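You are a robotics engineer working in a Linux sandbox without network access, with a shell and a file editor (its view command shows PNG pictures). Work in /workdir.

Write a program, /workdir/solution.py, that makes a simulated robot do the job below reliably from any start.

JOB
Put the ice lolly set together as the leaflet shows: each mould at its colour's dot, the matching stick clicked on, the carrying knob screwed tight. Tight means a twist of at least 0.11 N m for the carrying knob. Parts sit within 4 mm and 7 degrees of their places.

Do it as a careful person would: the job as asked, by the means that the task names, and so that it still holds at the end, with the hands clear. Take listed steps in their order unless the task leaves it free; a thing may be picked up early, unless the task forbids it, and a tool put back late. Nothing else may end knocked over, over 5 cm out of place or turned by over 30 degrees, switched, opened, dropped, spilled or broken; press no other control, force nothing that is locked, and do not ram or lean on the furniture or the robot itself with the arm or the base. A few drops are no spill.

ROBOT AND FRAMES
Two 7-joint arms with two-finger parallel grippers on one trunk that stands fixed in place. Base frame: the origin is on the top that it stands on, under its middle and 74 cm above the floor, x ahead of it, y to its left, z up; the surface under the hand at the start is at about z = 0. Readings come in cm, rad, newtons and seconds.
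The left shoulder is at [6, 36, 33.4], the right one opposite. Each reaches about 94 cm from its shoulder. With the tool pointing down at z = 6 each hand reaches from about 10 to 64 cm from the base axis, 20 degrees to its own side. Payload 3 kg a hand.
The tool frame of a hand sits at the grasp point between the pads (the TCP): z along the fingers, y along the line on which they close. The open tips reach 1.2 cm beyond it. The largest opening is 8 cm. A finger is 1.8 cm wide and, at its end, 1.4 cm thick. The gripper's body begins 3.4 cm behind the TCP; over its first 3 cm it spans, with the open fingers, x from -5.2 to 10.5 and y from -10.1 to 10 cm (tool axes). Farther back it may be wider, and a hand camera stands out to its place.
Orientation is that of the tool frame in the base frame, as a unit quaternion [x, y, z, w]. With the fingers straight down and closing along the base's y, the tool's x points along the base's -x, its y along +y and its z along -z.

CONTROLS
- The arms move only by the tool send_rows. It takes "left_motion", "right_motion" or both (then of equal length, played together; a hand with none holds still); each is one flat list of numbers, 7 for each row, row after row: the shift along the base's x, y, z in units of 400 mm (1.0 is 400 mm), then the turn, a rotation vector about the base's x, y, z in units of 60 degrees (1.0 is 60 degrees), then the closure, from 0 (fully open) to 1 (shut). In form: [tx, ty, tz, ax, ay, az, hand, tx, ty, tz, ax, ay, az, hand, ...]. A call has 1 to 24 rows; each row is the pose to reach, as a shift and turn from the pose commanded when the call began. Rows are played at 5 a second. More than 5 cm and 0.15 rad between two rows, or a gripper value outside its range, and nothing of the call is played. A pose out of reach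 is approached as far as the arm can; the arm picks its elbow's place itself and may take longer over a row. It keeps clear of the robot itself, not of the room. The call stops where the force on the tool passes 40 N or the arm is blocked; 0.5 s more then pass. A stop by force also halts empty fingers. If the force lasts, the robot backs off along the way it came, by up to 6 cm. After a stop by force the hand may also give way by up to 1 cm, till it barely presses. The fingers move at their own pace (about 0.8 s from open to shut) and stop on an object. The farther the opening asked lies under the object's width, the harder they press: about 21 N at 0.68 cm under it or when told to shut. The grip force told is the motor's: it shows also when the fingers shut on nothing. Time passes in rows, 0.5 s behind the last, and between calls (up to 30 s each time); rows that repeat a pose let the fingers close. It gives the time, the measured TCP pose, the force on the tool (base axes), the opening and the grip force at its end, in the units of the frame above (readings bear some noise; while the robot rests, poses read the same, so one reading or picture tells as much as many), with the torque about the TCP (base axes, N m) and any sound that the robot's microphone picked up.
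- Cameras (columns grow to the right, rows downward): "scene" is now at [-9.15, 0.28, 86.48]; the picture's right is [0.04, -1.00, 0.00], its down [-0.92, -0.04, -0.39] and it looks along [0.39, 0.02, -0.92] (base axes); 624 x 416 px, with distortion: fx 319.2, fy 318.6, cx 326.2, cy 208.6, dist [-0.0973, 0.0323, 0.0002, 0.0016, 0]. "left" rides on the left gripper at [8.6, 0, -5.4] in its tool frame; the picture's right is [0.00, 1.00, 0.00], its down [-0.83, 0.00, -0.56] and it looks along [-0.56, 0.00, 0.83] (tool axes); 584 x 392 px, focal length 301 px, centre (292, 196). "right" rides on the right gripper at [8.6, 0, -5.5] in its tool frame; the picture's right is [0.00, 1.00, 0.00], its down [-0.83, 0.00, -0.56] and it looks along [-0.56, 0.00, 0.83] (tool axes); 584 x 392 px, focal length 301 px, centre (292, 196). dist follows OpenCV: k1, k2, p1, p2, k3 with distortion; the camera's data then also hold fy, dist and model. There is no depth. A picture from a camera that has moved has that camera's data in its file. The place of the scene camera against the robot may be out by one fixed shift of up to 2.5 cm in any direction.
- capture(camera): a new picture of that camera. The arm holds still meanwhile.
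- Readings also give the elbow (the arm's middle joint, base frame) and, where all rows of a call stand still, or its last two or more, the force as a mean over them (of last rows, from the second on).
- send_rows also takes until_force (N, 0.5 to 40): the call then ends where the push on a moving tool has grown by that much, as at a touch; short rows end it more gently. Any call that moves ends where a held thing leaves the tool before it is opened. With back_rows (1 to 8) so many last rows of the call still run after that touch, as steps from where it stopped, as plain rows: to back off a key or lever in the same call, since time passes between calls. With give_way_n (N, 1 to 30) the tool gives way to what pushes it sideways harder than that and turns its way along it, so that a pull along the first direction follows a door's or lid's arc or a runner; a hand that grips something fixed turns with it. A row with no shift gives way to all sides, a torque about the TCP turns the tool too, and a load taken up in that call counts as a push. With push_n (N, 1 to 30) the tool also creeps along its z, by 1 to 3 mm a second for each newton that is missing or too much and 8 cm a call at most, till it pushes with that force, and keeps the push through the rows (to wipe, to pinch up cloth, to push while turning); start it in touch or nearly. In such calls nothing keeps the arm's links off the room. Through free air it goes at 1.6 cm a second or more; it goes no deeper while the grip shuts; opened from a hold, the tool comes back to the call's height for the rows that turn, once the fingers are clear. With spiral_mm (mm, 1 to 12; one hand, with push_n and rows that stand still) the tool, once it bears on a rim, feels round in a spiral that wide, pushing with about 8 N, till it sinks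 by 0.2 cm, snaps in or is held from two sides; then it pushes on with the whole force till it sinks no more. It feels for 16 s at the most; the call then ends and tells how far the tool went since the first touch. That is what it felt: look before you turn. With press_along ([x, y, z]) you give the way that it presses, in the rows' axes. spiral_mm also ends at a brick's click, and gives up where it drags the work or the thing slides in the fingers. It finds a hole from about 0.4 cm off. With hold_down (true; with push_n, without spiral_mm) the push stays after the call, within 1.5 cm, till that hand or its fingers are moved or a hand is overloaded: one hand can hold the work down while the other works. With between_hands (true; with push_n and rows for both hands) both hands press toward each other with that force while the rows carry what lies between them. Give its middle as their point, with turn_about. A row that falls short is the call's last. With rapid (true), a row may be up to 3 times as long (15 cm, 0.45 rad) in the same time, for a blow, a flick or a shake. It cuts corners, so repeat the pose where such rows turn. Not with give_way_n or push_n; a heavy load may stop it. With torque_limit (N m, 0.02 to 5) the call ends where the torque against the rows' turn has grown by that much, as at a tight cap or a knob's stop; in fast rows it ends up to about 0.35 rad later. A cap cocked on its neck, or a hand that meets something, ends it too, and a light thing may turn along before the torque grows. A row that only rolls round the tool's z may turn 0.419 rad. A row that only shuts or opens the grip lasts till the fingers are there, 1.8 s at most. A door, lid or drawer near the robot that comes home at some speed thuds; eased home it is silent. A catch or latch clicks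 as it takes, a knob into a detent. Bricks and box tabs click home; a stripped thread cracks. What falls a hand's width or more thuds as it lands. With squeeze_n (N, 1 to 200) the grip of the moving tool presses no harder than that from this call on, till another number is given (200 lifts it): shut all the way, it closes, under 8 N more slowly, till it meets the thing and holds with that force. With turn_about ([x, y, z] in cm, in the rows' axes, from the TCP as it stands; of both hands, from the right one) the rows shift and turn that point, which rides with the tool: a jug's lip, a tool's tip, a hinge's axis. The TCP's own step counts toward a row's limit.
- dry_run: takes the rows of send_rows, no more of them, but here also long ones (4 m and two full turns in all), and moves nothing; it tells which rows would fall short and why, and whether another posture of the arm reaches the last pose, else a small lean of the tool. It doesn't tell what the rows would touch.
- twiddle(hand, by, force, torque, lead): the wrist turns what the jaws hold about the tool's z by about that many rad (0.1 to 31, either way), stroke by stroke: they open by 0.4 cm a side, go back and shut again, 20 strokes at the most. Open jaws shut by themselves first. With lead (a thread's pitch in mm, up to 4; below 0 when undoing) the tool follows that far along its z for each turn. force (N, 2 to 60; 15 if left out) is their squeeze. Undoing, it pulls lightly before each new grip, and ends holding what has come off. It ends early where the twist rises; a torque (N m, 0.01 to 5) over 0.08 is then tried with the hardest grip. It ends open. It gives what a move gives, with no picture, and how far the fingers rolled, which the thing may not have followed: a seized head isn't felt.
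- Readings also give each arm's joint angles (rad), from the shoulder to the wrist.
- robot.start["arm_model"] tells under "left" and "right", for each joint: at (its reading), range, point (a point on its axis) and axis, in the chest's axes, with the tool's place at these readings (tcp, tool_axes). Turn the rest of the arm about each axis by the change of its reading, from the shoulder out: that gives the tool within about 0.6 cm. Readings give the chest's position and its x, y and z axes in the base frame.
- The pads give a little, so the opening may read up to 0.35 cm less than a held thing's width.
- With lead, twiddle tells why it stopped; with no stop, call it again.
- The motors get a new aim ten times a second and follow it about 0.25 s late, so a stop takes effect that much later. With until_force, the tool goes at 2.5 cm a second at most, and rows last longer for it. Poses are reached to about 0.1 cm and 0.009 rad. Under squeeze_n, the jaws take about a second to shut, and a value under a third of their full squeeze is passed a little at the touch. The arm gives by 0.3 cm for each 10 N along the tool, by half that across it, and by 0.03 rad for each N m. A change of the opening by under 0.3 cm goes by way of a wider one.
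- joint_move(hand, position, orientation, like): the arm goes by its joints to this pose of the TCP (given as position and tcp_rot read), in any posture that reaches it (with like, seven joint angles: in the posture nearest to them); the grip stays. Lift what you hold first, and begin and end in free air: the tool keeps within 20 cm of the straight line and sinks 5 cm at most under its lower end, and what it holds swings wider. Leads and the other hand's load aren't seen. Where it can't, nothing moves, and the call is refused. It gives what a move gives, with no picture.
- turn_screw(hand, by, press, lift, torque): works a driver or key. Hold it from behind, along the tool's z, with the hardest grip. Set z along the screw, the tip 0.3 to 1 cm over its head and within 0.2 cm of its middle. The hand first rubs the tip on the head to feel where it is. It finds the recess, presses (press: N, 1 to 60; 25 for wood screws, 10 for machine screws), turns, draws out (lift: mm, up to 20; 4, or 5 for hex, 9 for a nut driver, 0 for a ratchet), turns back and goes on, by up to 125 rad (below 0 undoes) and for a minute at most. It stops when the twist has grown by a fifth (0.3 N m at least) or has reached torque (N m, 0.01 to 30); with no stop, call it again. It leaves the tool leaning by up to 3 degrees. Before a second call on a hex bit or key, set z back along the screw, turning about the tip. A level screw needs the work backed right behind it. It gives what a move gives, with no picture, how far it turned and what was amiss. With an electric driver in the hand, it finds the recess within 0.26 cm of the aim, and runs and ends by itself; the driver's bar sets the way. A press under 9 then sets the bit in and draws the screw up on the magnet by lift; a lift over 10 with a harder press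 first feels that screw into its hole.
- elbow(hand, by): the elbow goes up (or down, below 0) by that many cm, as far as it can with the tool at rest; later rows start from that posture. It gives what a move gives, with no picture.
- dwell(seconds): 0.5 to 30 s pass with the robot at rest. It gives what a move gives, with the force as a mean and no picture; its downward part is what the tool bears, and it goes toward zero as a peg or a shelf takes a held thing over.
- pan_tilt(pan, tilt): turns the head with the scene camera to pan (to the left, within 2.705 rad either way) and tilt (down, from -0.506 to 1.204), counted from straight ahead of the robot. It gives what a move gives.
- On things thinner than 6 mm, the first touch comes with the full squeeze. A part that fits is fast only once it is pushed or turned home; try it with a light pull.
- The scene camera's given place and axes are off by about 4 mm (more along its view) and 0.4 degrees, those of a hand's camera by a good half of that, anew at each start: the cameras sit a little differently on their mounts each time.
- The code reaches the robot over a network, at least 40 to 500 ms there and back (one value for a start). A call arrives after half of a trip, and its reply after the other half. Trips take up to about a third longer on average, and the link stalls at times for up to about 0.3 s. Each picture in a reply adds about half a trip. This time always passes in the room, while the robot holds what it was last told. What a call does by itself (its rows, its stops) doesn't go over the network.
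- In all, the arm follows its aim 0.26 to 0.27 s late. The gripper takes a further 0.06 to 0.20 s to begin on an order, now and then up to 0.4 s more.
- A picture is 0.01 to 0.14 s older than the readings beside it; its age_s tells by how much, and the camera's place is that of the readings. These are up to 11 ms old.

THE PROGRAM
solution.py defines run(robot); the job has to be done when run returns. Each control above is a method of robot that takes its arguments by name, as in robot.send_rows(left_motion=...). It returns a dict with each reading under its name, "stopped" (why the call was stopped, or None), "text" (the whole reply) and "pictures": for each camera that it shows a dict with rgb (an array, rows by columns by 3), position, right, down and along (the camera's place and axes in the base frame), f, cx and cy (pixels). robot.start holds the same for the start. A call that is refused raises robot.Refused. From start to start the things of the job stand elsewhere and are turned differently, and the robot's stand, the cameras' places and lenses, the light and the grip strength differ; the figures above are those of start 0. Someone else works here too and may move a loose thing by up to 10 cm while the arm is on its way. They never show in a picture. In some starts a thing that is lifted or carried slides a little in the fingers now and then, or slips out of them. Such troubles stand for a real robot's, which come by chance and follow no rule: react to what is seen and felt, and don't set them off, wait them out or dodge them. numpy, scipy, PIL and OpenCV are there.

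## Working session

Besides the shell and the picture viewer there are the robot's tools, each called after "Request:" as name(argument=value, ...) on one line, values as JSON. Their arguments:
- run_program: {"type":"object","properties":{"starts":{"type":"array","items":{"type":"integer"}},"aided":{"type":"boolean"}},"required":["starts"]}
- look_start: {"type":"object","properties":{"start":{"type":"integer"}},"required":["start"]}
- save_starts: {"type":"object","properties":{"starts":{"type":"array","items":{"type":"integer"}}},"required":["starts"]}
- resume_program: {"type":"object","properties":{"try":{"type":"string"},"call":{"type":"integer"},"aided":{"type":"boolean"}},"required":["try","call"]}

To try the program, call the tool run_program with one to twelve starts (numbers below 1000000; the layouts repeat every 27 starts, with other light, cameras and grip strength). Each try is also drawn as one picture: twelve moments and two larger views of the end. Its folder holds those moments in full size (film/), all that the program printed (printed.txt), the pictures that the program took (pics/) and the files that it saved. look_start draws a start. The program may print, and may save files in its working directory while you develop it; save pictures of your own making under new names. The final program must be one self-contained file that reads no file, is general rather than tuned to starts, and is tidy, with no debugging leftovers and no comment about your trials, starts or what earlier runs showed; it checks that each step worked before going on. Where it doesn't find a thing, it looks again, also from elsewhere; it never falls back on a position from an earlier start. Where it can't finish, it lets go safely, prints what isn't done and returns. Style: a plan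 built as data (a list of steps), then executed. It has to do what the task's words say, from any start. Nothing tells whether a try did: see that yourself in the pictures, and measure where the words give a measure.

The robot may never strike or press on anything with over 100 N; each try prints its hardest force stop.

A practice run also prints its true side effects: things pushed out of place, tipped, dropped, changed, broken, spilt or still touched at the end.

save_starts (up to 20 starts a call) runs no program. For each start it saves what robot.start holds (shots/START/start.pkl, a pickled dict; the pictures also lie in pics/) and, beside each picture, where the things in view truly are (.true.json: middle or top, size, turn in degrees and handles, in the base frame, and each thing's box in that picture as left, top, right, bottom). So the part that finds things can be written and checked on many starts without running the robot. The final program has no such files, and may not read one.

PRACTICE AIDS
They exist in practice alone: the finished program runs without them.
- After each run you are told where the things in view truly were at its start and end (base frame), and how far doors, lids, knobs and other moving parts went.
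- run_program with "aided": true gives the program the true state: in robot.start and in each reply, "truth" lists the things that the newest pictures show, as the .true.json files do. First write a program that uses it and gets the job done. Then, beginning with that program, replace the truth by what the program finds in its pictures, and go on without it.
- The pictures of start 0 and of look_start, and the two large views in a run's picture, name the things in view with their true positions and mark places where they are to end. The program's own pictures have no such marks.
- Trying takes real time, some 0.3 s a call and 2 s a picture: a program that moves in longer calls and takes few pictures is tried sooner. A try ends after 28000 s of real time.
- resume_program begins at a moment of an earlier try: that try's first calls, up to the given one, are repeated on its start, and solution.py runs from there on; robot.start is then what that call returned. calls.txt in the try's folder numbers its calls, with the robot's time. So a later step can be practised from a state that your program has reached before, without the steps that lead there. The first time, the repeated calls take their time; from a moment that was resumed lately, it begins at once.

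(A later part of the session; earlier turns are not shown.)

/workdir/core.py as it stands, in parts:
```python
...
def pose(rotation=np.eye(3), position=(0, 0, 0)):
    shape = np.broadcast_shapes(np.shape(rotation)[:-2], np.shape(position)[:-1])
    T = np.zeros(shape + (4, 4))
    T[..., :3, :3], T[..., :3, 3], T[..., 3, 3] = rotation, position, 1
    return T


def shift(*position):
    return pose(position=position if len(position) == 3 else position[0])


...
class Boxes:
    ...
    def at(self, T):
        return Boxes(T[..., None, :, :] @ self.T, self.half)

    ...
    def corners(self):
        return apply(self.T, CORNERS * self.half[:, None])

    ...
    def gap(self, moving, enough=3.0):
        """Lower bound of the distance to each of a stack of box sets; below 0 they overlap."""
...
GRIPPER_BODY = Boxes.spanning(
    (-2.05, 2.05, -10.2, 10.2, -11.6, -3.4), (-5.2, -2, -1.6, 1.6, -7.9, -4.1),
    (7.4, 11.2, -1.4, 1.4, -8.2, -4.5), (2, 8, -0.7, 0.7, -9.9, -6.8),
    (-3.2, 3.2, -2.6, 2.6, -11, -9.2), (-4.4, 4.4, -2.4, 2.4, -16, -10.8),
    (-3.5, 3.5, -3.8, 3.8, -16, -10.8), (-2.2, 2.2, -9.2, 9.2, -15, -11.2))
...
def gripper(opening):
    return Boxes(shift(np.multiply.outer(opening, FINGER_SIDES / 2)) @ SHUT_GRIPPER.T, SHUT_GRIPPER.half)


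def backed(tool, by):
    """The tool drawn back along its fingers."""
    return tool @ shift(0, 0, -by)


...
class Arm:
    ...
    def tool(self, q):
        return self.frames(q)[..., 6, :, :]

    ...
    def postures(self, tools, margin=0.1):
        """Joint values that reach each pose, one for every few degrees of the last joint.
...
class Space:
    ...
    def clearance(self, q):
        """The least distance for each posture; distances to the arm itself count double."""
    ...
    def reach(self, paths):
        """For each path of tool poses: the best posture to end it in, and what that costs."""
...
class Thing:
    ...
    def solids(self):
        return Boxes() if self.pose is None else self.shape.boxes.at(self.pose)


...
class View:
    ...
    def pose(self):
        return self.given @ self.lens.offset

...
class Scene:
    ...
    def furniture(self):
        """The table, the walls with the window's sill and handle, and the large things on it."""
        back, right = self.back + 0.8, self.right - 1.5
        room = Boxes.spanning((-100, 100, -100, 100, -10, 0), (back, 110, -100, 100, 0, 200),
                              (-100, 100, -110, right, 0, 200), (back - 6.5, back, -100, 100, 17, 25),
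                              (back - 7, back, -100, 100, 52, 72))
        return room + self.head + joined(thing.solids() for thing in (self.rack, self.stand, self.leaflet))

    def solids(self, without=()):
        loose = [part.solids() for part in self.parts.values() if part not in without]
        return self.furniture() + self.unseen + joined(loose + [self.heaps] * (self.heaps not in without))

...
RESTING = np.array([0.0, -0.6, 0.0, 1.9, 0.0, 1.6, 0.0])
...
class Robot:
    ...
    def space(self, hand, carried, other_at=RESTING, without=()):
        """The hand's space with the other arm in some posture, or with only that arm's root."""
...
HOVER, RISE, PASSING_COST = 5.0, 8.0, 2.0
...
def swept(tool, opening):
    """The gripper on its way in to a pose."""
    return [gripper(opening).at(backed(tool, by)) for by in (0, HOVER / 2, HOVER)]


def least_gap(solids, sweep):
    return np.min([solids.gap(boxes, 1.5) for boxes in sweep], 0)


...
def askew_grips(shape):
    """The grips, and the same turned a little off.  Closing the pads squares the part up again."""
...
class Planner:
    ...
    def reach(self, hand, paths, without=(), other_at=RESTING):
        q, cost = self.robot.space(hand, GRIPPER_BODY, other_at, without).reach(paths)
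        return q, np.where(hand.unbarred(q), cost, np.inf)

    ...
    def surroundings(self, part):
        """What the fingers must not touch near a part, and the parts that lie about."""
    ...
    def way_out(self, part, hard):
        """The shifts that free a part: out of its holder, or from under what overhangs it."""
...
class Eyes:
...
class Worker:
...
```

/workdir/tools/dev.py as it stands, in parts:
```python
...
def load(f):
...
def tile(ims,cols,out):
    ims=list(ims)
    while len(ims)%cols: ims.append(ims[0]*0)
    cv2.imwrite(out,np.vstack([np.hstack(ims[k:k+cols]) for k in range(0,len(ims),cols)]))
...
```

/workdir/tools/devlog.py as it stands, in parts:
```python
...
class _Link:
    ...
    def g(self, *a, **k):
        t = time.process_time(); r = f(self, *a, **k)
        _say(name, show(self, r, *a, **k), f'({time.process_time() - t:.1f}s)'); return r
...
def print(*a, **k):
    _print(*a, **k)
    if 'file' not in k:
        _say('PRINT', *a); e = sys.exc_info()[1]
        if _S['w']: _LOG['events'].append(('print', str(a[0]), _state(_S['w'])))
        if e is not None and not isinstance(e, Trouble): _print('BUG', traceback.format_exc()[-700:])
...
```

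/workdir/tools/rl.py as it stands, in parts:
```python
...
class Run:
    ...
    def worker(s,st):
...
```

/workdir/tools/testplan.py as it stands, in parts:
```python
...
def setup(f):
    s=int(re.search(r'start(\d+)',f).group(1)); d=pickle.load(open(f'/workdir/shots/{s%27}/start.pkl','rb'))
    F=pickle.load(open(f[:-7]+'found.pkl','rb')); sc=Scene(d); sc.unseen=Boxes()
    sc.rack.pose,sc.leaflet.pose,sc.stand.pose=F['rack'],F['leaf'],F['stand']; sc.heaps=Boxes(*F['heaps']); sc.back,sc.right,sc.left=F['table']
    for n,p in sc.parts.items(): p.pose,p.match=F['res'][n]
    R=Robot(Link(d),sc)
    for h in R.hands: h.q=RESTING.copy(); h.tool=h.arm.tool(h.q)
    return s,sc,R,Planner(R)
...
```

```bash
cd /workdir; cat src/80_handling.py; cat tools/testplan.py tools/rl.py tools/devlog.py
```

```text
# ----------------------------------------------------------------------------
# Handling the parts.
# ----------------------------------------------------------------------------

TOUCH, FINGERTIP = 3.0, 1.2

# How far above its seat a part meets the rim if it is off; with how many newtons it feels for its
# way in, and is pushed home; how far apart the tries are; how near its seat it counts as put there.
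Fitting = namedtuple("Fitting", "entry feel push hop near")
FITTINGS = {MOULD: Fitting(4.6, 2.5, 5, 0.28, 0.6), STICK: Fitting(0.55, 8, 14, 0.32, 1.1),
            KNOB: Fitting(0.45, 2.5, 4, 0.17, 0.9)}
HOPS = np.concatenate([[0 * EX], ring(1, 0, 6)[[0, 3, 1, 4, 2, 5]], ring(1.9, 0, 12)[np.arange(12) * 5 % 12]])

KNOB_GRIP, KNOB_WIDTH, KNOB_FLATS = 4.55, 3.05, np.pi / 6
THREAD_PITCH, SCREWED_DOWN = 0.125, 10.3
TIGHT = 0.2


class Worker:
    def __init__(self, link):
        self.scene = Scene(link.start)
        self.robot = Robot(link, self.scene)
        self.eyes, self.planner = Eyes(self.robot), Planner(self.robot)

    def get_ready(self):
        """Takes both hands up and back, clear of whatever may stand on the table."""
        for hand in self.robot.hands:
            up = raised(hand.aim, max(0, 36 - hand.aim[2, 3]))
            self.robot.glide(hand, up, step=4)
            if up[0, 3] > 52:
                self.robot.glide(hand, shift(52 - up[0, 3], 0, 2) @ up, step=4)
            self.robot.rest(hand)

    def get_ready_for(self, part):
        for hand in self.robot.hands:
            if hand.load not in (None, part):
                self.put_down(hand)
        if self.scene.outdated:
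            self.eyes.survey(OVERVIEW)

    def let_go(self, hand):
        """Opens the fingers and draws them back."""
        hand.load = None
        self.robot.jaws(hand, hand.release)
        self.robot.glide(hand, backed(hand.aim, HOVER))

    def take(self, hand, part, grip, part_pose):
        """Goes in from hovering and shuts the fingers on a part; backs out if that fails."""
        robot, tool = self.robot, part_pose @ grip.tool
        hand.release = grip.opening
        robot.glide(hand, backed(tool, HOVER))
        robot.glide(hand, tool, step=0.8, until_force=TOUCH)
        if length(hand.lag(tool)) > 0.45:
            self.let_go(hand)
            raise Trouble("the fingers did not get all the way in")
        off = difference(np.eye(4), inverse(hand.tool) @ tool) * [1, 0, 1, 0, 1, 0]
        robot.jaws(hand, 0)
        if hand.opening < EMPTY:
            self.let_go(hand)
            raise Trouble("the fingers shut on nothing")
        hand.load, hand.held = part, nudged(np.eye(4), off) @ inverse(grips_of(part.shape).tool[grip.number])

    def plan_pick(self, part):
        self.eyes.locate(part)
        return self.planner.pick(part)

    def pick_up(self, part):
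        """Picks a part up; another that lies in the way is laid aside first.  Gives the hand."""
        pick = self.plan_pick(part)
        for other in self.scene.lying_near(part):
            if pick is None or pick.brushes or len(part.failed_grips) > 1:
                aside = self.plan_pick(other)
                if aside and not aside.brushes:
                    self.lift(other, aside)
                    self.put_down(aside.hand)
                    pick = self.plan_pick(part)
        if pick is None:
            part.views, part.match = [], 0.0
            raise Trouble("there is no grip that an arm can reach")
        self.lift(part, pick)
        return pick.hand

    def lift(self, part, pick):
        robot, hand, grip = self.robot, pick.hand, pick.grip
        part.failed_grips.append(part.pose @ grip.tool)
        robot.jaws(hand, grip.opening)
        robot.go(hand, pick.posture, backed(part.pose @ grip.tool, HOVER))
        self.eyes.confirm(hand, part)
        if self.planner.surroundings(part)[0].gap(gripper(grip.opening).at(part.pose @ grip.tool)) < -0.1:
            raise Trouble("there is less room than it seemed")
        for stirred in self.scene.lying_near(part) + [part]:
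            stirred.views = []
        self.take(hand, part, grip, part.pose)
        start = hand.aim
        part.forget()
        for by in pick.way_out:
            if not robot.glide(hand, shift(by) @ start, step=0.8, until_force=10):
                self.scene.outdated = True
                self.let_go(hand)
                raise Trouble("it did not come away")
        part.failed_grips, part.was_pressed = [], False

    def hold_over_table(self, hand):
        """Takes a hand, with its fingers down, above a bare spot of the table."""
        spots = lattice(np.arange(18, 57, 4), np.arange(-48, self.scene.left - 10, 4), [3])
        room = (self.scene.solids() + self.scene.feet)[1:].distances(spots).min(-1)
        cost = 0.01 * length(spots - hand.tool[:3, 3]) - 0.5 * room.clip(0, 13)
        some = np.argsort(cost)[:40]
        tools = (shift(spots[some])[:, None] @ turn(1, np.pi) @ turn(2, np.arange(6) * np.pi / 3)).reshape(-1, 4, 4)
        q, effort = self.planner.reach(hand, np.stack([tools, raised(tools, 12)], 1))
        best = (effort + np.repeat(cost[some], 6)).argmin()
        if effort[best] == np.inf:
            raise NoWay("there is no bare spot within reach")
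        self.robot.go(hand, q[best], raised(tools[best], 12))

    def check_load(self, hand, views=None):
        """Measures how the load lies in the fingers; gives it up if that cannot be made out."""
        seen = self.eyes.inspect(hand, views or [self.robot.picture(hand, hand.load)])
        if is_missing(seen, 0.45):
            self.put_down(hand)
            raise Trouble("it is not in the fingers as it should be")

    def put_down(self, hand):
        """Lays the load on a bare spot of the table."""
        self.hold_over_table(hand)
        self.robot.glide(hand, raised(hand.aim, 1.6 - hand.aim[2, 3]), step=0.6, until_force=TOUCH - 1)
        hand.load.pose, hand.release = hand.tool @ hand.held, min(hand.opening + 2.5, WIDEST)
        self.let_go(hand)

    def pass_over(self, giver):
        """Gives the load to the other hand, which takes it in a better grip."""
        robot, taker, part = self.robot, self.robot.other(giver), giver.load
        grip, giver_posture, giver_tool, taker_posture, taker_tool = self.planner.passing(giver, giver.release)
        robot.jaws(taker, grip.opening)
        robot.go(giver, giver_posture, giver_tool)
        robot.travel(taker, taker_posture, taker_tool)
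        self.check_load(giver, [robot.picture(hand, part) for hand in (giver, taker)])
        tool = giver.tool @ giver.held @ grip.tool
        if gripper(giver.release).at(giver.tool).gap(gripper(grip.opening).at(tool)) < 0.2:
            raise Trouble("it has slid in the fingers")
        self.take(taker, part, grip, giver.tool @ giver.held)
        self.let_go(giver)
        return taker

    def bring(self, part):
        """Brings a part above its seat in a grip that can set it in; gives the hand and that seat."""
        hand = self.robot.holder(part)
        if hand:
            self.hold_over_table(hand)
        else:
            hand = self.pick_up(part)
        for _ in range(4):
            self.check_load(hand)
            (cost,), (posture,), (seat,) = self.planner.settings(hand, part, inverse(hand.held)[None], [hand.release])
            if cost < 2.5 * PASSING_COST:
                self.robot.go(hand, posture, raised(self.scene.rack.pose @ seat @ inverse(hand.held), RISE))
                return hand, seat
            hand = self.pass_over(hand)
        raise Trouble("no grip was found to set it in with")

    def lower(self, hand, seat):
        """Lowers the load into its seat and pushes it home; comes back up if it does not go in."""
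        robot = self.robot
        view = robot.picture(hand, hand.load)
        seen = self.eyes.inspect(hand, [view], may_pivot=False)
        target = self.eyes.find_seat(hand, view, seat)
        goal = target @ inverse(hand.held)
        if is_missing(seen, 0.3) or self.scene.in_rack().gap(gripper(hand.release).at(goal)) < 0.1:
            raise Trouble("it has slid in the fingers")
        robot.glide(hand, raised(goal, RISE))
        if hand.load.shape is KNOB:
            goal = self.feel_for_stud(hand, goal)
        if not (self.find_way_in(hand, goal) and self.push_home(hand, goal)):
            robot.glide(hand, raised(hand.aim, goal[2, 3] + RISE - hand.aim[2, 3]))
            raise Trouble("it did not go into its seat")
        return target

    def feel_for_stud(self, hand, goal):
        """Touches the stud's top with the rim of the knob's foot; gives the goal at its true height."""
        fitting = FITTINGS[KNOB]
        above = shift(0.5 * unit(goal[:3, 1] * [1, 1, 0]) + (fitting.entry + 0.7) * EZ) @ goal
        self.robot.glide(hand, above, step=0.4, until_force=fitting.feel + 2)
        self.robot.glide(hand, raised(above, -1.4), step=0.15, until_force=fitting.feel)
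        error = -hand.lag(goal)[2] - fitting.entry
        self.robot.glide(hand, raised(hand.aim, 0.6 if abs(error) < 0.5 else RISE))
        if abs(error) >= 0.5:
            raise Trouble("the stud was not felt where it should be")
        return raised(goal, error)

    def find_way_in(self, hand, goal):
        """Feels for the opening, hop by hop around where it was seen; tells whether the load is in it."""
        robot, fitting = self.robot, FITTINGS[hand.load.shape]
        across = unit(goal[:3, 1] * [1, 1, 0])
        for offset in fitting.hop * HOPS @ [np.cross(across, EZ), across, EZ]:
            above = shift(offset + (fitting.entry + 0.5) * EZ) @ goal
            if not robot.glide(hand, above, step=0.4, until_force=fitting.feel + 2):
                return False
            robot.glide(hand, raised(above, -1.2), step=0.15, until_force=fitting.feel)
            if self.clicked() or -hand.lag(goal)[2] < fitting.entry - 0.25:
                return True
        return False

    def clicked(self):
        return any("snap" in sound for sound in self.robot.sounds)

    def press(self, hand, depth, force):
        self.robot.glide(hand, raised(hand.aim, -depth), step=0.25, until_force=force)

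    def push_home(self, hand, goal):
        """Pushes the load down; tells whether it has got to its seat."""
        fitting = FITTINGS[hand.load.shape]
        if not self.clicked():
            self.press(hand, hand.aim[2, 3] - goal[2, 3] + 0.8, fitting.push)
        if hand.load.shape is STICK and not self.clicked():
            # With the pads loose, the fingertips press on the lid and the stick can right itself.
            self.robot.jaws(hand, hand.opening + 0.45)
            self.press(hand, 2.2, fitting.push)
            return True
        if hand.load.shape is KNOB:
            axis = shift((hand.aim @ hand.held)[:3, 3])
            self.robot.glide(hand, axis @ turn(2, -min(0.8, hand.room_to_roll()[1] - 0.05)) @ inverse(axis) @ hand.aim)
        return self.clicked() or abs(hand.lag(goal)[2]) < 0.45

    def hover_over(self, part, height, opening):
        """Brings a hand, with its fingers down, above a point on the axis of a part on the rack."""
        hand, posture, tool = self.planner.from_above(part, part.pose[:3, 3] + height * EZ)
        self.robot.jaws(hand, opening)
        self.robot.go(hand, posture, tool)
        self.eyes.find_rack_again([self.robot.picture(hand)], self.scene.in_rack() + part.solids())
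        return hand

    def press_on_top(self, hand, part, force):
        """Presses on an upright part with the fingers shut, and so feels how high it stands."""
        reach = part.shape.points[:, 2].max() + FINGERTIP
        top = shift(part.pose[:3, 3] + reach * EZ) @ frame_along(-EZ, hand.aim[:3, 0])
        self.robot.jaws(hand, 0)
        self.robot.glide(hand, raised(top, 1.2), until_force=TOUCH)
        self.press(hand, 2.5, force)
        part.pose = raised(part.pose, -hand.lag(top)[2])
        self.robot.glide(hand, raised(hand.aim, HOVER))

    def is_at_seat(self, part):
        if self.robot.holder(part) or part.was_pressed:
            return False
        self.eyes.locate(part)
        return self.scene.off_seat(part, part.pose) < FITTINGS[part.shape].near

    def set_in(self, part):
        """Sets a mould into the rack, clicks a stick onto its mould, or starts the knob on its thread."""
        self.get_ready_for(part)
        self.robot.sounds.clear()
        if not self.is_at_seat(part):
            hand, seat = self.bring(part)
            self.robot.sounds.clear()
            part.pose, part.match = self.lower(hand, seat), 1.0
            self.let_go(hand)
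            if not self.eyes.sits_right(part, [self.robot.picture(hand)]):
                raise self.eyes.lose_track(part)
        if part.shape is STICK and not self.clicked():
            part.was_pressed = True
            self.press_on_top(self.hover_over(part, 6, 0), part, FITTINGS[STICK].push)
            if not self.clicked() and abs(part.pose[2, 3] - part.seat[2, 3]) > 0.25:
                raise self.eyes.lose_track(part)
        part.is_set, part.was_pressed = True, False

    def tighten(self, knob):
        """Turns the knob until the twist stops two strokes running, then feels that it is down."""
        robot, stops = self.robot, 0
        self.get_ready_for(knob)
        hand = self.hover_over(knob, KNOB_GRIP, KNOB_WIDTH + 1.5)
        hand.release = KNOB_WIDTH + 1.5
        for _ in range(16):
            head = shift(knob.pose[:3, 3] + KNOB_GRIP * EZ)
            robot.roll(hand, -max(0, (hand.room_to_roll()[0] - 0.2) // KNOB_FLATS) * KNOB_FLATS)
            if robot.glide(hand, head @ frame_along(-EZ, hand.aim[:3, 0]), step=0.8, until_force=TOUCH):
                robot.jaws(hand, 0)
            if abs(hand.opening - KNOB_WIDTH) > 0.25:
                self.let_go(hand)
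                knob.is_set = False
                raise self.eyes.lose_track(knob)
            stops = stops + 1 if self.stroke(hand, knob) else 0
            if stops == 2:
                break
            robot.jaws(hand, hand.release)
        self.let_go(hand)
        self.press_on_top(hand, knob, TOUCH)
        knob.is_tight = stops == 2 and abs(knob.pose[2, 3] - SCREWED_DOWN) < 0.25
        if not knob.is_tight:
            raise Trouble("it is not screwed down yet")

    def stroke(self, hand, knob):
        """Turns the knob as far as the wrist goes; tells whether the twist of a tight knob ended that.

        A push holds the light rack still meanwhile.
        """
        robot, before = self.robot, hand.q[6]
        angle = hand.room_to_roll()[1] - 0.4
        robot.glide(hand, raised(hand.aim, -0.3))
        robot.roll(hand, angle, 0.08 + THREAD_PITCH * angle / (2 * np.pi), torque_limit=TIGHT)
        height = knob.pose[2, 3] - THREAD_PITCH * abs(hand.q[6] - before) / (2 * np.pi)
        knob.pose = raised(knob.pose, max(height, SCREWED_DOWN) - knob.pose[2, 3])
        return "torque" in robot.stopped

    def withdraw(self):
        """Lays down whatever is still held and takes the hands away."""
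        for hand in self.robot.hands:
            with contextlib.suppress(Trouble):
                if hand.load:
                    self.put_down(hand)
                self.robot.rest(hand)
from dev import *
from multiprocessing import Pool
class Link:
    def __init__(s,d): s.start=d
def setup(f):
    s=int(re.search(r'start(\d+)',f).group(1)); d=pickle.load(open(f'/workdir/shots/{s%27}/start.pkl','rb'))
    F=pickle.load(open(f[:-7]+'found.pkl','rb')); sc=Scene(d); sc.unseen=Boxes()
    sc.rack.pose,sc.leaflet.pose,sc.stand.pose=F['rack'],F['leaf'],F['stand']; sc.heaps=Boxes(*F['heaps']); sc.back,sc.right,sc.left=F['table']
    for n,p in sc.parts.items(): p.pose,p.match=F['res'][n]
    R=Robot(Link(d),sc)
    for h in R.hands: h.q=RESTING.copy(); h.tool=h.arm.tool(h.q)
    return s,sc,R,Planner(R)
def desc(g,sh):
    b=grips_of(sh)[g.number]; return f"z{b.tool[2,3]:.1f}w{g.width}p{np.degrees(np.arccos(-b.tool[2,2].clip(-1,1))):.0f}"+(f"s{g.short}" if g.short else '')+(f"k{np.degrees(apart(b.tool,g.tool)[1]):.0f}" if g.cost>b.cost else '')
def one(f):
    s,sc,R,P=setup(f); out=[]; t0=time.time()
    for n in [f'{c} {k}' for k in ('mould','stick') for c in ('yellow','orange','red','purple','blue','green')]+['knob']:
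        p=sc.parts[n]; t=time.time(); o=f'{n[:3]}{n.split()[-1][0]} t{np.degrees(np.arccos(p.pose[2,2])):.0f}: '
        try:
            pk=P.pick(p)
            if pk is None: raise Trouble("no grip")
            h,g,q,w,br=pk; o+="BRUSH "*bool(br); o+=h.name[0]+desc(g,p.shape)+(f' out{w[0].round(0)}' if length(w[0])>1 else '')
            p.pose=None; h.load,h.held,h.opening=p,inverse(grips_of(p.shape).tool[g.number]),g.width; k=0
            for k in range(3):
                c,q,seat=P.settings(h,p,grips_of(p.shape).tool[g.number][None],[g.opening])
                if c[0]<np.inf: break
                g,qa,Ta,qb,Tb=P.passing(h,g.opening); h.load=None; h=R.other(h); h.load,h.held,h.opening=p,inverse(grips_of(p.shape).tool[g.number]),g.width; o+=' > '+h.name[0]+desc(g,p.shape)
            o+=f' set{c[0]:.1f}'; odd=k or c[0]>1.5 or g.cost>0.7
        except Trouble as e: o+=' TROUBLE '+str(e); odd=1
        for h in R.hands: h.load=None
        p.pose=sc.rack.pose@p.seat
        if odd: out.append('\n   '+o+f' {time.time()-t:.0f}s')
    return f'start {s} {time.time()-t0:.0f}s'+''.join(out)
if __name__=='__main__':
    print([len(grips_of(s)) for s in (MOULD,STICK,KNOB)])
    fs=[f for f in FILES if not any(a.isdigit() for a in sys.argv) or re.search(r'start(\d+)',f).group(1) in sys.argv]
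    for o in Pool(2).imap(one,fs): print(o,flush=True)
"""Replay loader for runs made with devlog."""
from dev import *
class Link:
    def __init__(s,d): s.start=d
class Run:
    def __init__(s,name):
        s.dir=f'/workdir/runs/{name}' if not name.startswith('/') else name
        s.start=int(re.search(r'start(\d+)',name).group(1)); s.L=pickle.load(open(s.dir+'/log.pkl','rb'))
        s.d=s.L.get('start') or pickle.load(open(f'/workdir/shots/{s.start%27}/start.pkl','rb')); s.pics=s.L['pics']; s.events=s.L['events']
    def worker(s,st):
        w=Worker(Link(s.d)); sc=w.scene
        sc.rack.pose,sc.stand.pose,sc.leaflet.pose=st['rack'],st['stand'],st['leaf']; sc.heaps=Boxes(*st['heaps']); sc.back,sc.right,sc.left=st['table']
        if st['leaf'] is not None: sc.unseen=Boxes(); sc.outdated=False
        for n,p in sc.parts.items(): p.pose,p.match,p.is_set=st['parts'][n]
        for h in w.robot.hands:
            x=st['hands'][h.name]; h.q,h.tool,h.opening,h.held,h.release=x['q'],x['tool'],x['opening'],x['held'],x['release']; h.aim=h.tool
            h.load=sc.parts[x['load']] if x['load'] else None; h.lens.offset,h.lens.gains=x['off'],x['gains']
        return w
    def view(s,k,w=None,of_load=True):
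        """worker at picture k (or the lenses of w), hand, view, truth"""
        P=s.pics[k]; w2=s.worker(P['state']); h=w2.robot.hands[P['cam']=='right']
        p=dict(P['pic']); p['rgb']=cv2.imdecode(p['rgb'],1)
        ld=next((x.load for x in w2.robot.hands if x.load),None) if of_load else None
        v=View(p,h.tool,(w or w2).robot.hands[P['cam']=='right'].lens,joined(x.outline(ld) for x in w2.robot.hands)); v.k=k
        return w2,h,v,P['truth']
def tname(n): return 'carrying knob' if n=='knob' else 'lolly rack' if n=='rack' else n.replace(' ',' lolly ')
def show_edges(v,edges,T,sc=3,centre=None,size=(500,900)):
    im=cv2.resize(v.rgb[...,::-1].astype(np.uint8),None,fx=sc,fy=sc,interpolation=cv2.INTER_CUBIC)
    for e in edges:
        if e.view is not v: continue
        for (u,x),wt in zip((e.pixels+.5)*sc,e.weights):
            if wt>0.05: cv2.circle(im,(int(u),int(x)),1+int(wt>0.5),(0,0,255),-1)
        for u,x in (v.project(apply(T,e.points))[0]+.5)*sc: cv2.circle(im,(int(u),int(x)),1,(255,0,0),-1)
    u,x=((v.project(np.asarray(T[:3,3] if centre is None else centre))[0])*sc).clip(-1e4,1e4)
    return cv2.warpAffine(im,np.float32([[1,0,size[0]/2-u],[0,1,size[1]/2-x]]),size)
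# ---- development logging (never part of the final program)
import pickle, sys, time, traceback
np.set_printoptions(precision=2, suppress=True, linewidth=200)
_LOG = dict(events=[], pics=[]); _OUT = open('dev.txt', 'w'); _S = dict(truth={}, t=0.0, n=0, w=None)
def _say(*a): print(f"[{_S['n']} {_S['t']:.0f}s]", *a, file=_OUT, flush=True)
def _true(part):
    return _S['truth'].get('carrying knob' if part.name == 'knob' else 'lolly rack' if part.name == 'rack' else part.name.replace(' ', ' lolly '))
def _err(part, T):
    t = _true(part)
    if t is None or T is None: return ''
    yaw = (np.degrees(np.arctan2(T[1, 0], T[0, 0])) - t['yaw'] + 90) % 180 - 90
    return f" ERR {T[:3, 3] - t['centre']} tilt {np.degrees(np.arccos(T[2, 2].clip(-1, 1))):.0f}/{t['tilt']} yaw {yaw:.0f}"
def _state(w):
    s = w.scene
    return dict(parts={n: (p.pose, p.match, p.is_set) for n, p in s.parts.items()}, rack=s.rack.pose, stand=s.stand.pose, leaf=s.leaflet.pose,
                heaps=(s.heaps.T, s.heaps.half), table=(s.back, s.right, s.left),
                hands={h.name: dict(q=h.q, tool=h.tool, opening=h.opening, held=h.held, load=h.load and h.load.name, release=h.release, off=h.lens.offset, gains=h.lens.gains) for h in w.robot.hands})
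class _Link:
    def __init__(s, link): s.link, s.start, s.Refused = link, link.start, link.Refused
    def __getattr__(s, name):
        def call(**k):
            _S['n'] += 1; before = _state(_S['w'])['hands']
            try: r = getattr(s.link, name)(**k)
            except s.link.Refused as e:
                _LOG.setdefault('jm', []).append((False, k.get('hand'), k.get('like'), before)); _say('REFUSED', name, str(e)[:200], k.get('hand'), np.array(k.get('like', [])), 'from', [h.q for h in _S['w'].robot.hands]); raise
            _S['t'] = r.get('time', _S['t'])
            if name == 'capture':
                _S['truth'] = {t['name']: t for t in r.get('truth') or []}
                p = dict(r['pictures'][k['camera']]); p['rgb'] = cv2.imencode('.png', np.asarray(p['rgb']))[1]
                _LOG['pics'].append(dict(n=_S['n'], cam=k['camera'], pic=p, truth=_S['truth'], state=_state(_S['w'])))
                _say('  pic', len(_LOG['pics']) - 1, k['camera'])
            else:
                h = k.get('hand') or ('left' if 'left_motion' in k else 'right')
                _say('  ', name, h, np.array(r[h + '_position']), 'o', r[h + '_opening'], 'F', r[h + '_wrist_force'], 'Tz', r[h + '_wrist_torque'][2],
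                     {a: b for a, b in k.items() if a not in ('hand', 'position', 'like', 'orientation') and 'motion' not in a} or '', (r['stopped'] or '').replace('the force on the tool changed by as much as was asked; the commanded pose now lies on the row\'s line, as far along as the tool got', 'FORCE')[:150],
                     'HEARD ' + str(r['heard']) if r.get('heard') else '', 'SHORT' if any('out of reach' in a for a in r) else '',
                     f"DQ like {np.array(k['like'])} got {np.array(r[h + '_joint angles'])}" if 'like' in k and np.abs(np.array(r[h + '_joint angles']) - k['like']).max() > 0.15 else '')
                _S['last'] = r
                if 'like' in k: _LOG.setdefault('jm', []).append((True, h, k['like'], before))
            return r
        return call
def _wrap(cls, name, show):
    f = getattr(cls, name)
    def g(self, *a, **k):
        t = time.process_time(); r = f(self, *a, **k)
        _say(name, show(self, r, *a, **k), f'({time.process_time() - t:.1f}s)'); return r
    setattr(cls, name, g)
def _grip(g, sh):
    b = grips_of(sh)[g.number]
    return f"z{b.tool[2, 3]:.1f} w{g.width} p{np.degrees(np.arccos(-b.tool[2, 2].clip(-1, 1))):.0f} s{g.short} k{np.degrees(apart(b.tool, g.tool)[1]):.0f}"
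_wrap(Planner, 'pick', lambda s, r, p: (_LOG['events'].append(('pick', p.name, _state(_S['w']))), f'{p.name} {r[0].name} {_grip(r[1], p.shape)} q{r[2]} out{r[3][0]} {"BRUSHES" * bool(r[4])}' if r else f'{p.name} NONE')[1])
_wrap(Planner, 'passing', lambda s, r, g, o: f'{_grip(r[0], g.load.shape)}')
_wrap(Eyes, 'survey', lambda s, r, o: (_LOG['events'].append(('survey', '', _state(_S['w']))), ' '.join(f'{n[:3]}{n.split()[-1][0]}:{p.match:.2f}' for n, p in s.scene.parts.items()))[1])
_wrap(Eyes, 'refit', lambda s, r, p, v, *a: f'{p.name} {r[1] and round(float(r[1]), 2)} moved {difference(p.pose, r[0])}' + _err(p, r[0]))
_wrap(Eyes, 'inspect', lambda s, r, h, v, **k: f'{h.load.name} {r and round(r, 2)} held {h.held[:3, 3]} z{h.held[:3, 2]}' + _err(h.load, h.tool @ h.held))
_wrap(Eyes, 'find_seat', lambda s, r, h, v, seat: f'{r[:3, 3]}' + (_err(s.scene.parts[h.load.colour + ' mould'], raised(r, -3.1)) if h.load.shape is STICK else _err(s.scene.rack, raised(s.scene.rack.pose, 3.2))))
_wrap(Eyes, 'sits_right', lambda s, r, p, v: f'{p.name} {r} off {(inverse(s.scene.rack.pose @ p.seat) @ p.pose)[:3, 3]}' + _err(p, p.pose))
_wrap(Eyes, 'confirm', lambda s, r, h, p: f'{p.name}' + _err(p, p.pose))
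_wrap(Worker, 'press_on_top', lambda s, r, h, p, f: f'{p.name} z {p.pose[2, 3]:.2f}')
_wrap(Worker, 'put_down', lambda s, r, h: f'{h.name} {h.tool[:3, 3]}')
_route = Space.route
def _route2(self, start, goal, dice, margin, barred):
    t = time.process_time(); r = _route(self, start, goal, dice, margin, barred); t = time.process_time() - t
    if r is None or t > 2:
        _say('route', 'NONE' if r is None else len(r), f'({t:.1f}s)')
        _LOG.setdefault('routes', []).append((_S['n'], r, start, goal, margin, list(barred), 'left' if self.arm.shoulder[1] > 0 else 'right', _state(_S['w'])))
    return r
Space.route = _route2
_rows = Robot.rows
def _rows2(self, hand, poses, **o):
    r = _rows(self, hand, poses, **o)
    if r: _LOG.setdefault('lags', []).append((_S['n'], difference(hand.tool, poses[-1]), difference(poses[0], poses[-1]), len(poses), hand.q))
    return r
Robot.rows = _rows2
_winit = Worker.__init__
def _init(self, link): _winit(self, link); _S['w'] = self
Worker.__init__ = _init
_print = print
def print(*a, **k):
    _print(*a, **k)
    if 'file' not in k:
        _say('PRINT', *a); e = sys.exc_info()[1]
        if _S['w']: _LOG['events'].append(('print', str(a[0]), _state(_S['w'])))
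        if e is not None and not isinstance(e, Trouble): _print('BUG', traceback.format_exc()[-700:])
_run = run
def run(robot):
    _LOG['start'] = {k: v for k, v in robot.start.items() if k != 'pictures'}
    try: _run(_Link(robot))
    except Exception: print(traceback.format_exc()[-900:])
    finally:
        _LOG['events'].append(('end', '', _state(_S['w']))); pickle.dump(_LOG, open('log.pkl', 'wb')); _print(f"calls {_S['n']} pics {len(_LOG['pics'])} cpu {time.process_time():.0f}")
```

```bash
cd /workdir; cat tools/dev.py | head -60; cat /tmp/mem.py; cat tools/sub.py; dmesg 2>/dev/null | tail -5; cat /sys/fs/cgroup/memory.events 2>/dev/null; cat /sys/fs/cgroup/memory.max /sys/fs/cgroup/memory.peak 2>/dev/null
```

```text
import sys; sys.path[:0]=['/workdir','/workdir/tools']
from core import *
import pickle,glob,time,re
def truth(L): return {t['name']:t for l in L for t in (l.get('truth') or [])}
def tp(t,z=None): return flat_pose(t['centre'][0],t['centre'][1],np.radians(t['yaw']),t['centre'][2] if z is None else z)
def load(f):
    L=pickle.load(open(f,'rb')); s=int(re.search(r'start(\d+)',f).group(1))
    d=pickle.load(open(f'/workdir/shots/{s%27}/start.pkl','rb')); hands=[Hand(h,d) for h in HANDS]
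    lens={h:Lens() for h in HANDS}; V=[]
    for l in L:
        if l['cam']=='scene': continue
        for h in hands: h.q=l['q'][h.name]; h.tool=l['tool'][h.name]; h.opening=l['opening'][h.name]
        v=View(l['pic'],l['tool'][l['cam']],lens[l['cam']],joined(h.outline() for h in hands)); v.tag=l['tag']; v.cam=l['cam']; v.log=l; V.append(v)
    return V,lens,truth(L),d,hands
def draw(view,items,sc=2,centre=None,size=None):
    """items: (shape,T,bgr)"""
    im=cv2.resize(view.rgb[...,::-1].astype(np.uint8),None,fx=sc,fy=sc,interpolation=cv2.INTER_CUBIC)
    for shape,T,col in items:
        if T is None: continue
        p,n=silhouette(view,shape,T)
        for u,v in (view.project(apply(T,p))[0]+.5)*sc:
            if abs(u)<1e4 and abs(v)<1e4: cv2.circle(im,(int(u),int(v)),1,col,-1)
    if centre is not None:
        u,v=((view.project(np.asarray(centre))[0])*sc).clip(-1e4,1e4); im=cv2.warpAffine(im,np.float32([[1,0,size/2-u],[0,1,size/2-v]]),(size,size))
    return im
def tile(ims,cols,out):
    ims=list(ims)
    while len(ims)%cols: ims.append(ims[0]*0)
    cv2.imwrite(out,np.vstack([np.hstack(ims[k:k+cols]) for k in range(0,len(ims),cols)]))
FILES=sorted(glob.glob('/workdir/runs/008_*/log.pkl'),key=lambda f:int(re.search(r'start(\d+)',f).group(1)))
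from rl import *
import tracemalloc, resource
R=Run('022_start5'); w=R.worker(R.pics[0]['state'])
views=[R.view(k,w)[2] for k in range(8)]
tracemalloc.start()
def rep(n):
    c,p=tracemalloc.get_traced_memory(); print(n,f'cur {c/1e6:.0f} peak {p/1e6:.0f} rss {resource.getrusage(0).ru_maxrss/1e3:.0f} t {time.process_time():.1f}'); tracemalloc.reset_peak()
sc=w.scene; rep('start')
for h in w.robot.hands: h.lens.balance([v for v in views if v.lens is h.lens])
rack=find_rack(views); rep('rack'); sc.move_rack(rack); sc.move_rack(calibrate(views,[h.lens for h in w.robot.hands],sc.rack.pose,sc.in_rack())); rep('cal')
sc.find_furniture(views); rep('furn'); sc.find_parts(views,list(sc.parts.values())); rep('parts')
for n in ('yellow mould','red stick','knob'):
    w.planner.pick(sc.parts[n]); rep('pick '+n)
print([round(float(p.match),2) for p in sc.parts.values()])
def sub(path, old, new, count=1):
    s = open(path).read()
    assert s.count(old) >= 1, (path, old[:60])
    assert count != 1 or s.count(old) == 1, (path, old[:60], s.count(old))
    open(path, 'w').write(s.replace(old, new))
def between(path, a, b, new):
    """replace from the start of a up to (not including) b; b=None: to the end"""
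    s = open(path).read()
    assert s.count(a) == 1, (path, a, s.count(a))
    i = s.index(a); j = len(s) if b is None else s.index(b, i + 1)
    open(path, 'w').write(s[:i] + new + s[j:])
```

```bash
cd /workdir; python3 - <<'E'
import json,glob
for s in range(27):
    t=json.load(open(f'shots/{s}/pics/000_scene.true.json'))
    t=t if isinstance(t,list) else t.get('things',t)
    out=[]
    for x in t:
        if ('stick' in x['name'] or 'knob' in x['name'] or 'mould' in x['name']) and x.get('tilt',0)>15:
            out.append(f"{x['name'].replace(' lolly ',' ')[:9]}({x['centre'][0]:.0f},{x['centre'][1]:.0f},{x['centre'][2]:.1f})t{x['tilt']}")
    st=[x for x in t if 'stand' in x['name']]
    print(s,' '.join(out), 'STAND',st and [round(v) for v in st[0]['centre'][:2]], st and st[0]['yaw'])
E
```

```text
0 red stick(44,-50,1.9)t106 orange st(19,-40,3.0)t119 green sti(23,-28,3.0)t119 purple st(15,-25,3.0)t120 STAND [] []
1 red stick(54,-32,3.0)t119 orange st(18,-44,3.0)t120 yellow st(64,-30,3.0)t119 STAND [] []
2 purple st(11,-22,1.9)t106 carrying (21,32,3.4)t83 STAND [30, -22] -93.0
3 red stick(39,-42,1.9)t106 orange st(21,-25,1.9)t106 green sti(20,-20,1.9)t106 STAND [] []
4 green sti(18,-10,1.9)t106 blue stic(42,-0,3.0)t119 STAND [] []
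5 red stick(44,-41,3.0)t119 yellow st(44,-35,1.9)t106 STAND [33, -29] -105.0
6 red stick(46,-41,1.3)t76 yellow st(43,-40,2.6)t106 STAND [32, -37] -94.0
7 red stick(53,-20,1.9)t106 orange st(22,-28,3.0)t120 STAND [] []
8 orange st(23,-47,1.9)t106 blue stic(43,-13,1.9)t106 STAND [34, -32] -90.0
9 red stick(40,-52,1.9)t106 orange st(34,-56,1.9)t106 green sti(8,-24,3.0)t119 STAND [] []
10 yellow st(46,-23,3.0)t120 blue stic(28,-13,3.0)t120 STAND [] []
11 red stick(32,-44,3.0)t119 orange st(29,-42,2.2)t68 yellow st(49,-20,1.9)t106 green sti(24,-20,1.9)t106 STAND [39, -25] -87.0
12 red stick(26,-52,1.9)t106 green sti(20,-25,1.9)t106 purple st(20,-32,1.9)t106 STAND [] []
13 red stick(33,-54,1.9)t106 orange st(20,-34,2.2)t68 green sti(20,-21,3.0)t120 purple st(21,-26,2.2)t68 STAND [] []
14 orange st(41,-54,3.0)t120 purple st(20,-33,1.9)t106 STAND [] []
15 blue stic(48,-8,2.9)t99 STAND [] []
16 green sti(17,-23,1.9)t106 STAND [] []
17 red stick(38,-64,3.8)t135 orange st(26,-61,3.0)t120 blue stic(40,-37,1.9)t106 STAND [30, -34] -91.0
18 red stick(46,-44,1.9)t106 orange st(25,-41,3.0)t119 green sti(16,-21,1.9)t106 purple st(24,-26,3.0)t120 STAND [] []
19 orange st(19,-34,1.9)t106 green sti(18,-22,3.0)t119 purple st(19,-28,1.8)t70 STAND [] []
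20 red stick(46,-39,2.2)t64 yellow st(42,-21,1.9)t106 blue stic(42,11,1.9)t106 STAND [32, -26] -92.0
21 red stick(44,-41,1.9)t106 orange st(28,-47,1.9)t106 yellow st(51,-23,3.0)t120 blue stic(50,-4,3.0)t119 STAND [34, -26] -90.0
22 red stick(42,-54,3.0)t120 yellow st(47,-31,3.0)t120 STAND [] []
23 green sti(25,-21,3.0)t111 purple st(22,-34,3.0)t119 STAND [34, -32] -90.0
24 red stick(51,-41,2.5)t63 yellow st(52,-26,1.9)t106 blue stic(46,-23,1.9)t106 STAND [] []
25 red stick(51,-51,1.9)t106 yellow st(49,-28,1.9)t106 blue stic(44,-18,3.0)t120 STAND [33, -35] -88.0
26 red stick(50,-31,1.6)t87 orange st(30,-56,3.0)t120 yellow st(45,-40,3.0)t119 blue stic(47,-2,3.0)t119 STAND [] []
```

```bash
cd /workdir; cat > tools/cases.py <<'E'
"""States in which a lying part is to be picked, with the earlier parts taken away."""
from rl import *
import testplan
ORDER=[f'{c} {k}' for k in ('mould','stick') for c in ('yellow','orange','red','purple','blue','green')]+['knob']
def layout(s):
    """a worker with the first survey of that layout"""
    f=f'/workdir/runs/008_start{s}/log.pkl'
    if glob.glob(f[:-7]+'found.pkl'):
        _,sc,R,P=testplan.setup(f); w=Worker(R.link); w.scene=sc; w.robot=R; w.planner=P; w.eyes=Eyes(R); sc.outdated=False
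        return w
    for name in sorted(glob.glob(f'/workdir/runs/02[1-9]_start*/log.pkl'),reverse=True):
        if int(re.search(r'start(\d+)',name).group(1))%27==s:
            r=Run(name[:-8]); w=r.worker([e for e in r.events if e[0]=='survey'][0][2]); done=set()
            for e in r.events:
                if e[0]=='pick' and e[1] not in done: done.add(e[1]); w.scene.parts[e[1]].pose=e[2]['parts'][e[1]][0]
            for h in w.robot.hands: h.q=RESTING.copy(); h.tool=h.aim=h.arm.tool(h.q)
            return w
def upto(w,name):
    for n in ORDER[:ORDER.index(name)]:
        p=w.scene.parts[n]; p.pose=w.scene.rack.pose@p.seat; p.is_set=True
    return w.scene.parts[name]
def topview(w,centre,extra=(),R=30,px=520):
    im=np.full((px,px,3),235,np.uint8); k=px/(2*R)
    P=lambda p:np.int32(np.stack([px/2-(p[...,1]-centre[1])*k,px/2-(p[...,0]-centre[0])*k],-1))
    def boxes(B,col,fill=False):
        for c in B.corners():
            h=cv2.convexHull(P(c))
            (cv2.fillConvexPoly(im,h,col) if fill else cv2.polylines(im,[h],True,col,1))
    sc=w.scene; boxes(sc.furniture()[1:],(90,90,90)); boxes(sc.feet,(0,0,0)); boxes(sc.heaps,(200,0,200)); boxes(w.robot.hands[0].arm.guarded,(180,180,255))
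    C=dict(red=(0,0,220),orange=(0,130,255),yellow=(0,210,230),green=(0,170,0),blue=(230,80,0),purple=(170,0,130),white=(255,255,255))
    for p in sc.parts.values():
        if p.pose is not None: boxes(p.solids(),C[p.colour],True)
    for B,col in extra: boxes(B,col)
    return im
E
cat > /tmp/why.py <<'E'
from cases import *
ims=[]
for s,n in ((20,'yellow'),(8,'orange'),(1,'yellow'),(11,'yellow'),(17,'blue'),(19,'orange'),(19,'purple'),(9,'orange')):
    w=layout(s); p=upto(w,n+' stick'); P=w.planner
    hard,lying=P.surroundings(p); way=P.way_out(p,hard); g=askew_grips(p.shape); tools=p.pose@g.tool
    ok=~((tools[:,2,2]>0.1)|(gripper(0).at(tools).T[...,2,3].min(-1)<0.5)); g,tools=g[ok],tools[ok]
    a=np.concatenate([hard.gap(gripper(g.opening[k:k+500]).at(tools[k:k+500]),1.5) for k in range(0,len(g),500)])>0.1; o=[len(g),a.sum()]; g,tools=g[a],tools[a]
    a=least_gap(hard,swept(tools,g.opening))>0.1; o+=['sweep',a.sum()]; g,tools=g[a],tools[a]
    a=least_gap(p.solids(),swept(tools,g.opening))>0.05; o+=['self',a.sum()]; g,tools=g[a],tools[a]
    o+=['carried',(least_gap(hard,[gripper(g.width).at(shift(by)@tools) for by in way])>0.1).sum()]
    o+=['lying',(least_gap(lying+w.scene.heaps,swept(tools,g.opening))>-0.8).sum()]
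    o+=['guard',(w.robot.hands[0].arm.guarded.gap(GRIPPER_BODY.at(tools),1.0)>0.15).sum()]
    for h in w.robot.hands:
        some=np.random.default_rng(0).permutation(len(g))[:300]
        q,i=h.arm.postures(tools[some]); c=w.robot.space(h,GRIPPER_BODY,RESTING,[p]).clearance(q[:6000]) if len(q) else np.zeros(0)
        o+=[h.name,'ik',len(set(i)),'clear',len(set(i[:6000][c>0.3])),'reach',(P.reach(h,np.stack([tools[some],backed(tools[some],HOVER)],1),[p])[1]<np.inf).sum()]
    print(s,n,p.pose[:3,3].round(1),'z',p.pose[:3,2].round(2),'way',way[0].round(1),*o,flush=True)
    im=topview(w,p.pose[:3,3],R=22,px=400); cv2.putText(im,f'{s} {n}',(5,15),0,0.5,(0,0,0)); ims.append(im)
tile(ims,4,'view/why.png')
E
./py /tmp/why.py
```

```text
20 yellow [ 42.2 -20.9   1.9] z [ 0.74  0.6  -0.29] way [ 3.5 -2.   0.2] 7767 5 sweep 4 self 0 carried 0 lying 0 guard 0 left ik 0 clear 0 reach 0 right ik 0 clear 0 reach 0
8 orange [ 22.9 -46.8   1.9] z [-0.38 -0.88 -0.28] way [-1.   1.7  0.2] 7778 467 sweep 439 self 284 carried 211 lying 284 guard 114 left ik 9 clear 2 reach 2 right ik 236 clear 32 reach 15
1 yellow [ 63.6 -29.5   3. ] z [-0.86  0.08 -0.51] way [0. 0. 0.] 9145 223 sweep 188 self 134 carried 38 lying 15 guard 134 left ik 13 clear 2 reach 2 right ik 134 clear 3 reach 3
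11 yellow [ 49.  -20.4   1.7] z [ 0.9  -0.34 -0.26] way [ 6.1 -3.5  0.2] 7454 0 sweep 0 self 0 carried 0 lying 0 guard 0 left ik 0 clear 0 reach 0 right ik 0 clear 0 reach 0
17 blue [ 39.5 -36.9   1.8] z [ 0.95 -0.14 -0.27] way [7.  0.  0.2] 7686 54 sweep 54 self 33 carried 33 lying 28 guard 33 left ik 0 clear 0 reach 0 right ik 33 clear 18 reach 12
19 orange [ 19.2 -34.    1.8] z [ 0.49  0.82 -0.29] way [-1.   1.7  0.2] 7612 23 sweep 22 self 16 carried 4 lying 14 guard 0 left ik 5 clear 0 reach 0 right ik 12 clear 0 reach 0
19 purple [ 19.  -27.8   1.8] z [ 0.29 -0.9   0.31] way [-1.   1.7  0.2] 6267 31 sweep 25 self 14 carried 14 lying 12 guard 0 left ik 14 clear 0 reach 0 right ik 7 clear 0 reach 0
9 orange [ 33.5 -56.1   1.9] z [-0.25  0.92 -0.29] way [0. 0. 0.] 7830 116 sweep 114 self 86 carried 86 lying 73 guard 86 left ik 0 clear 0 reach 0 right ik 85 clear 51 reach 47
```

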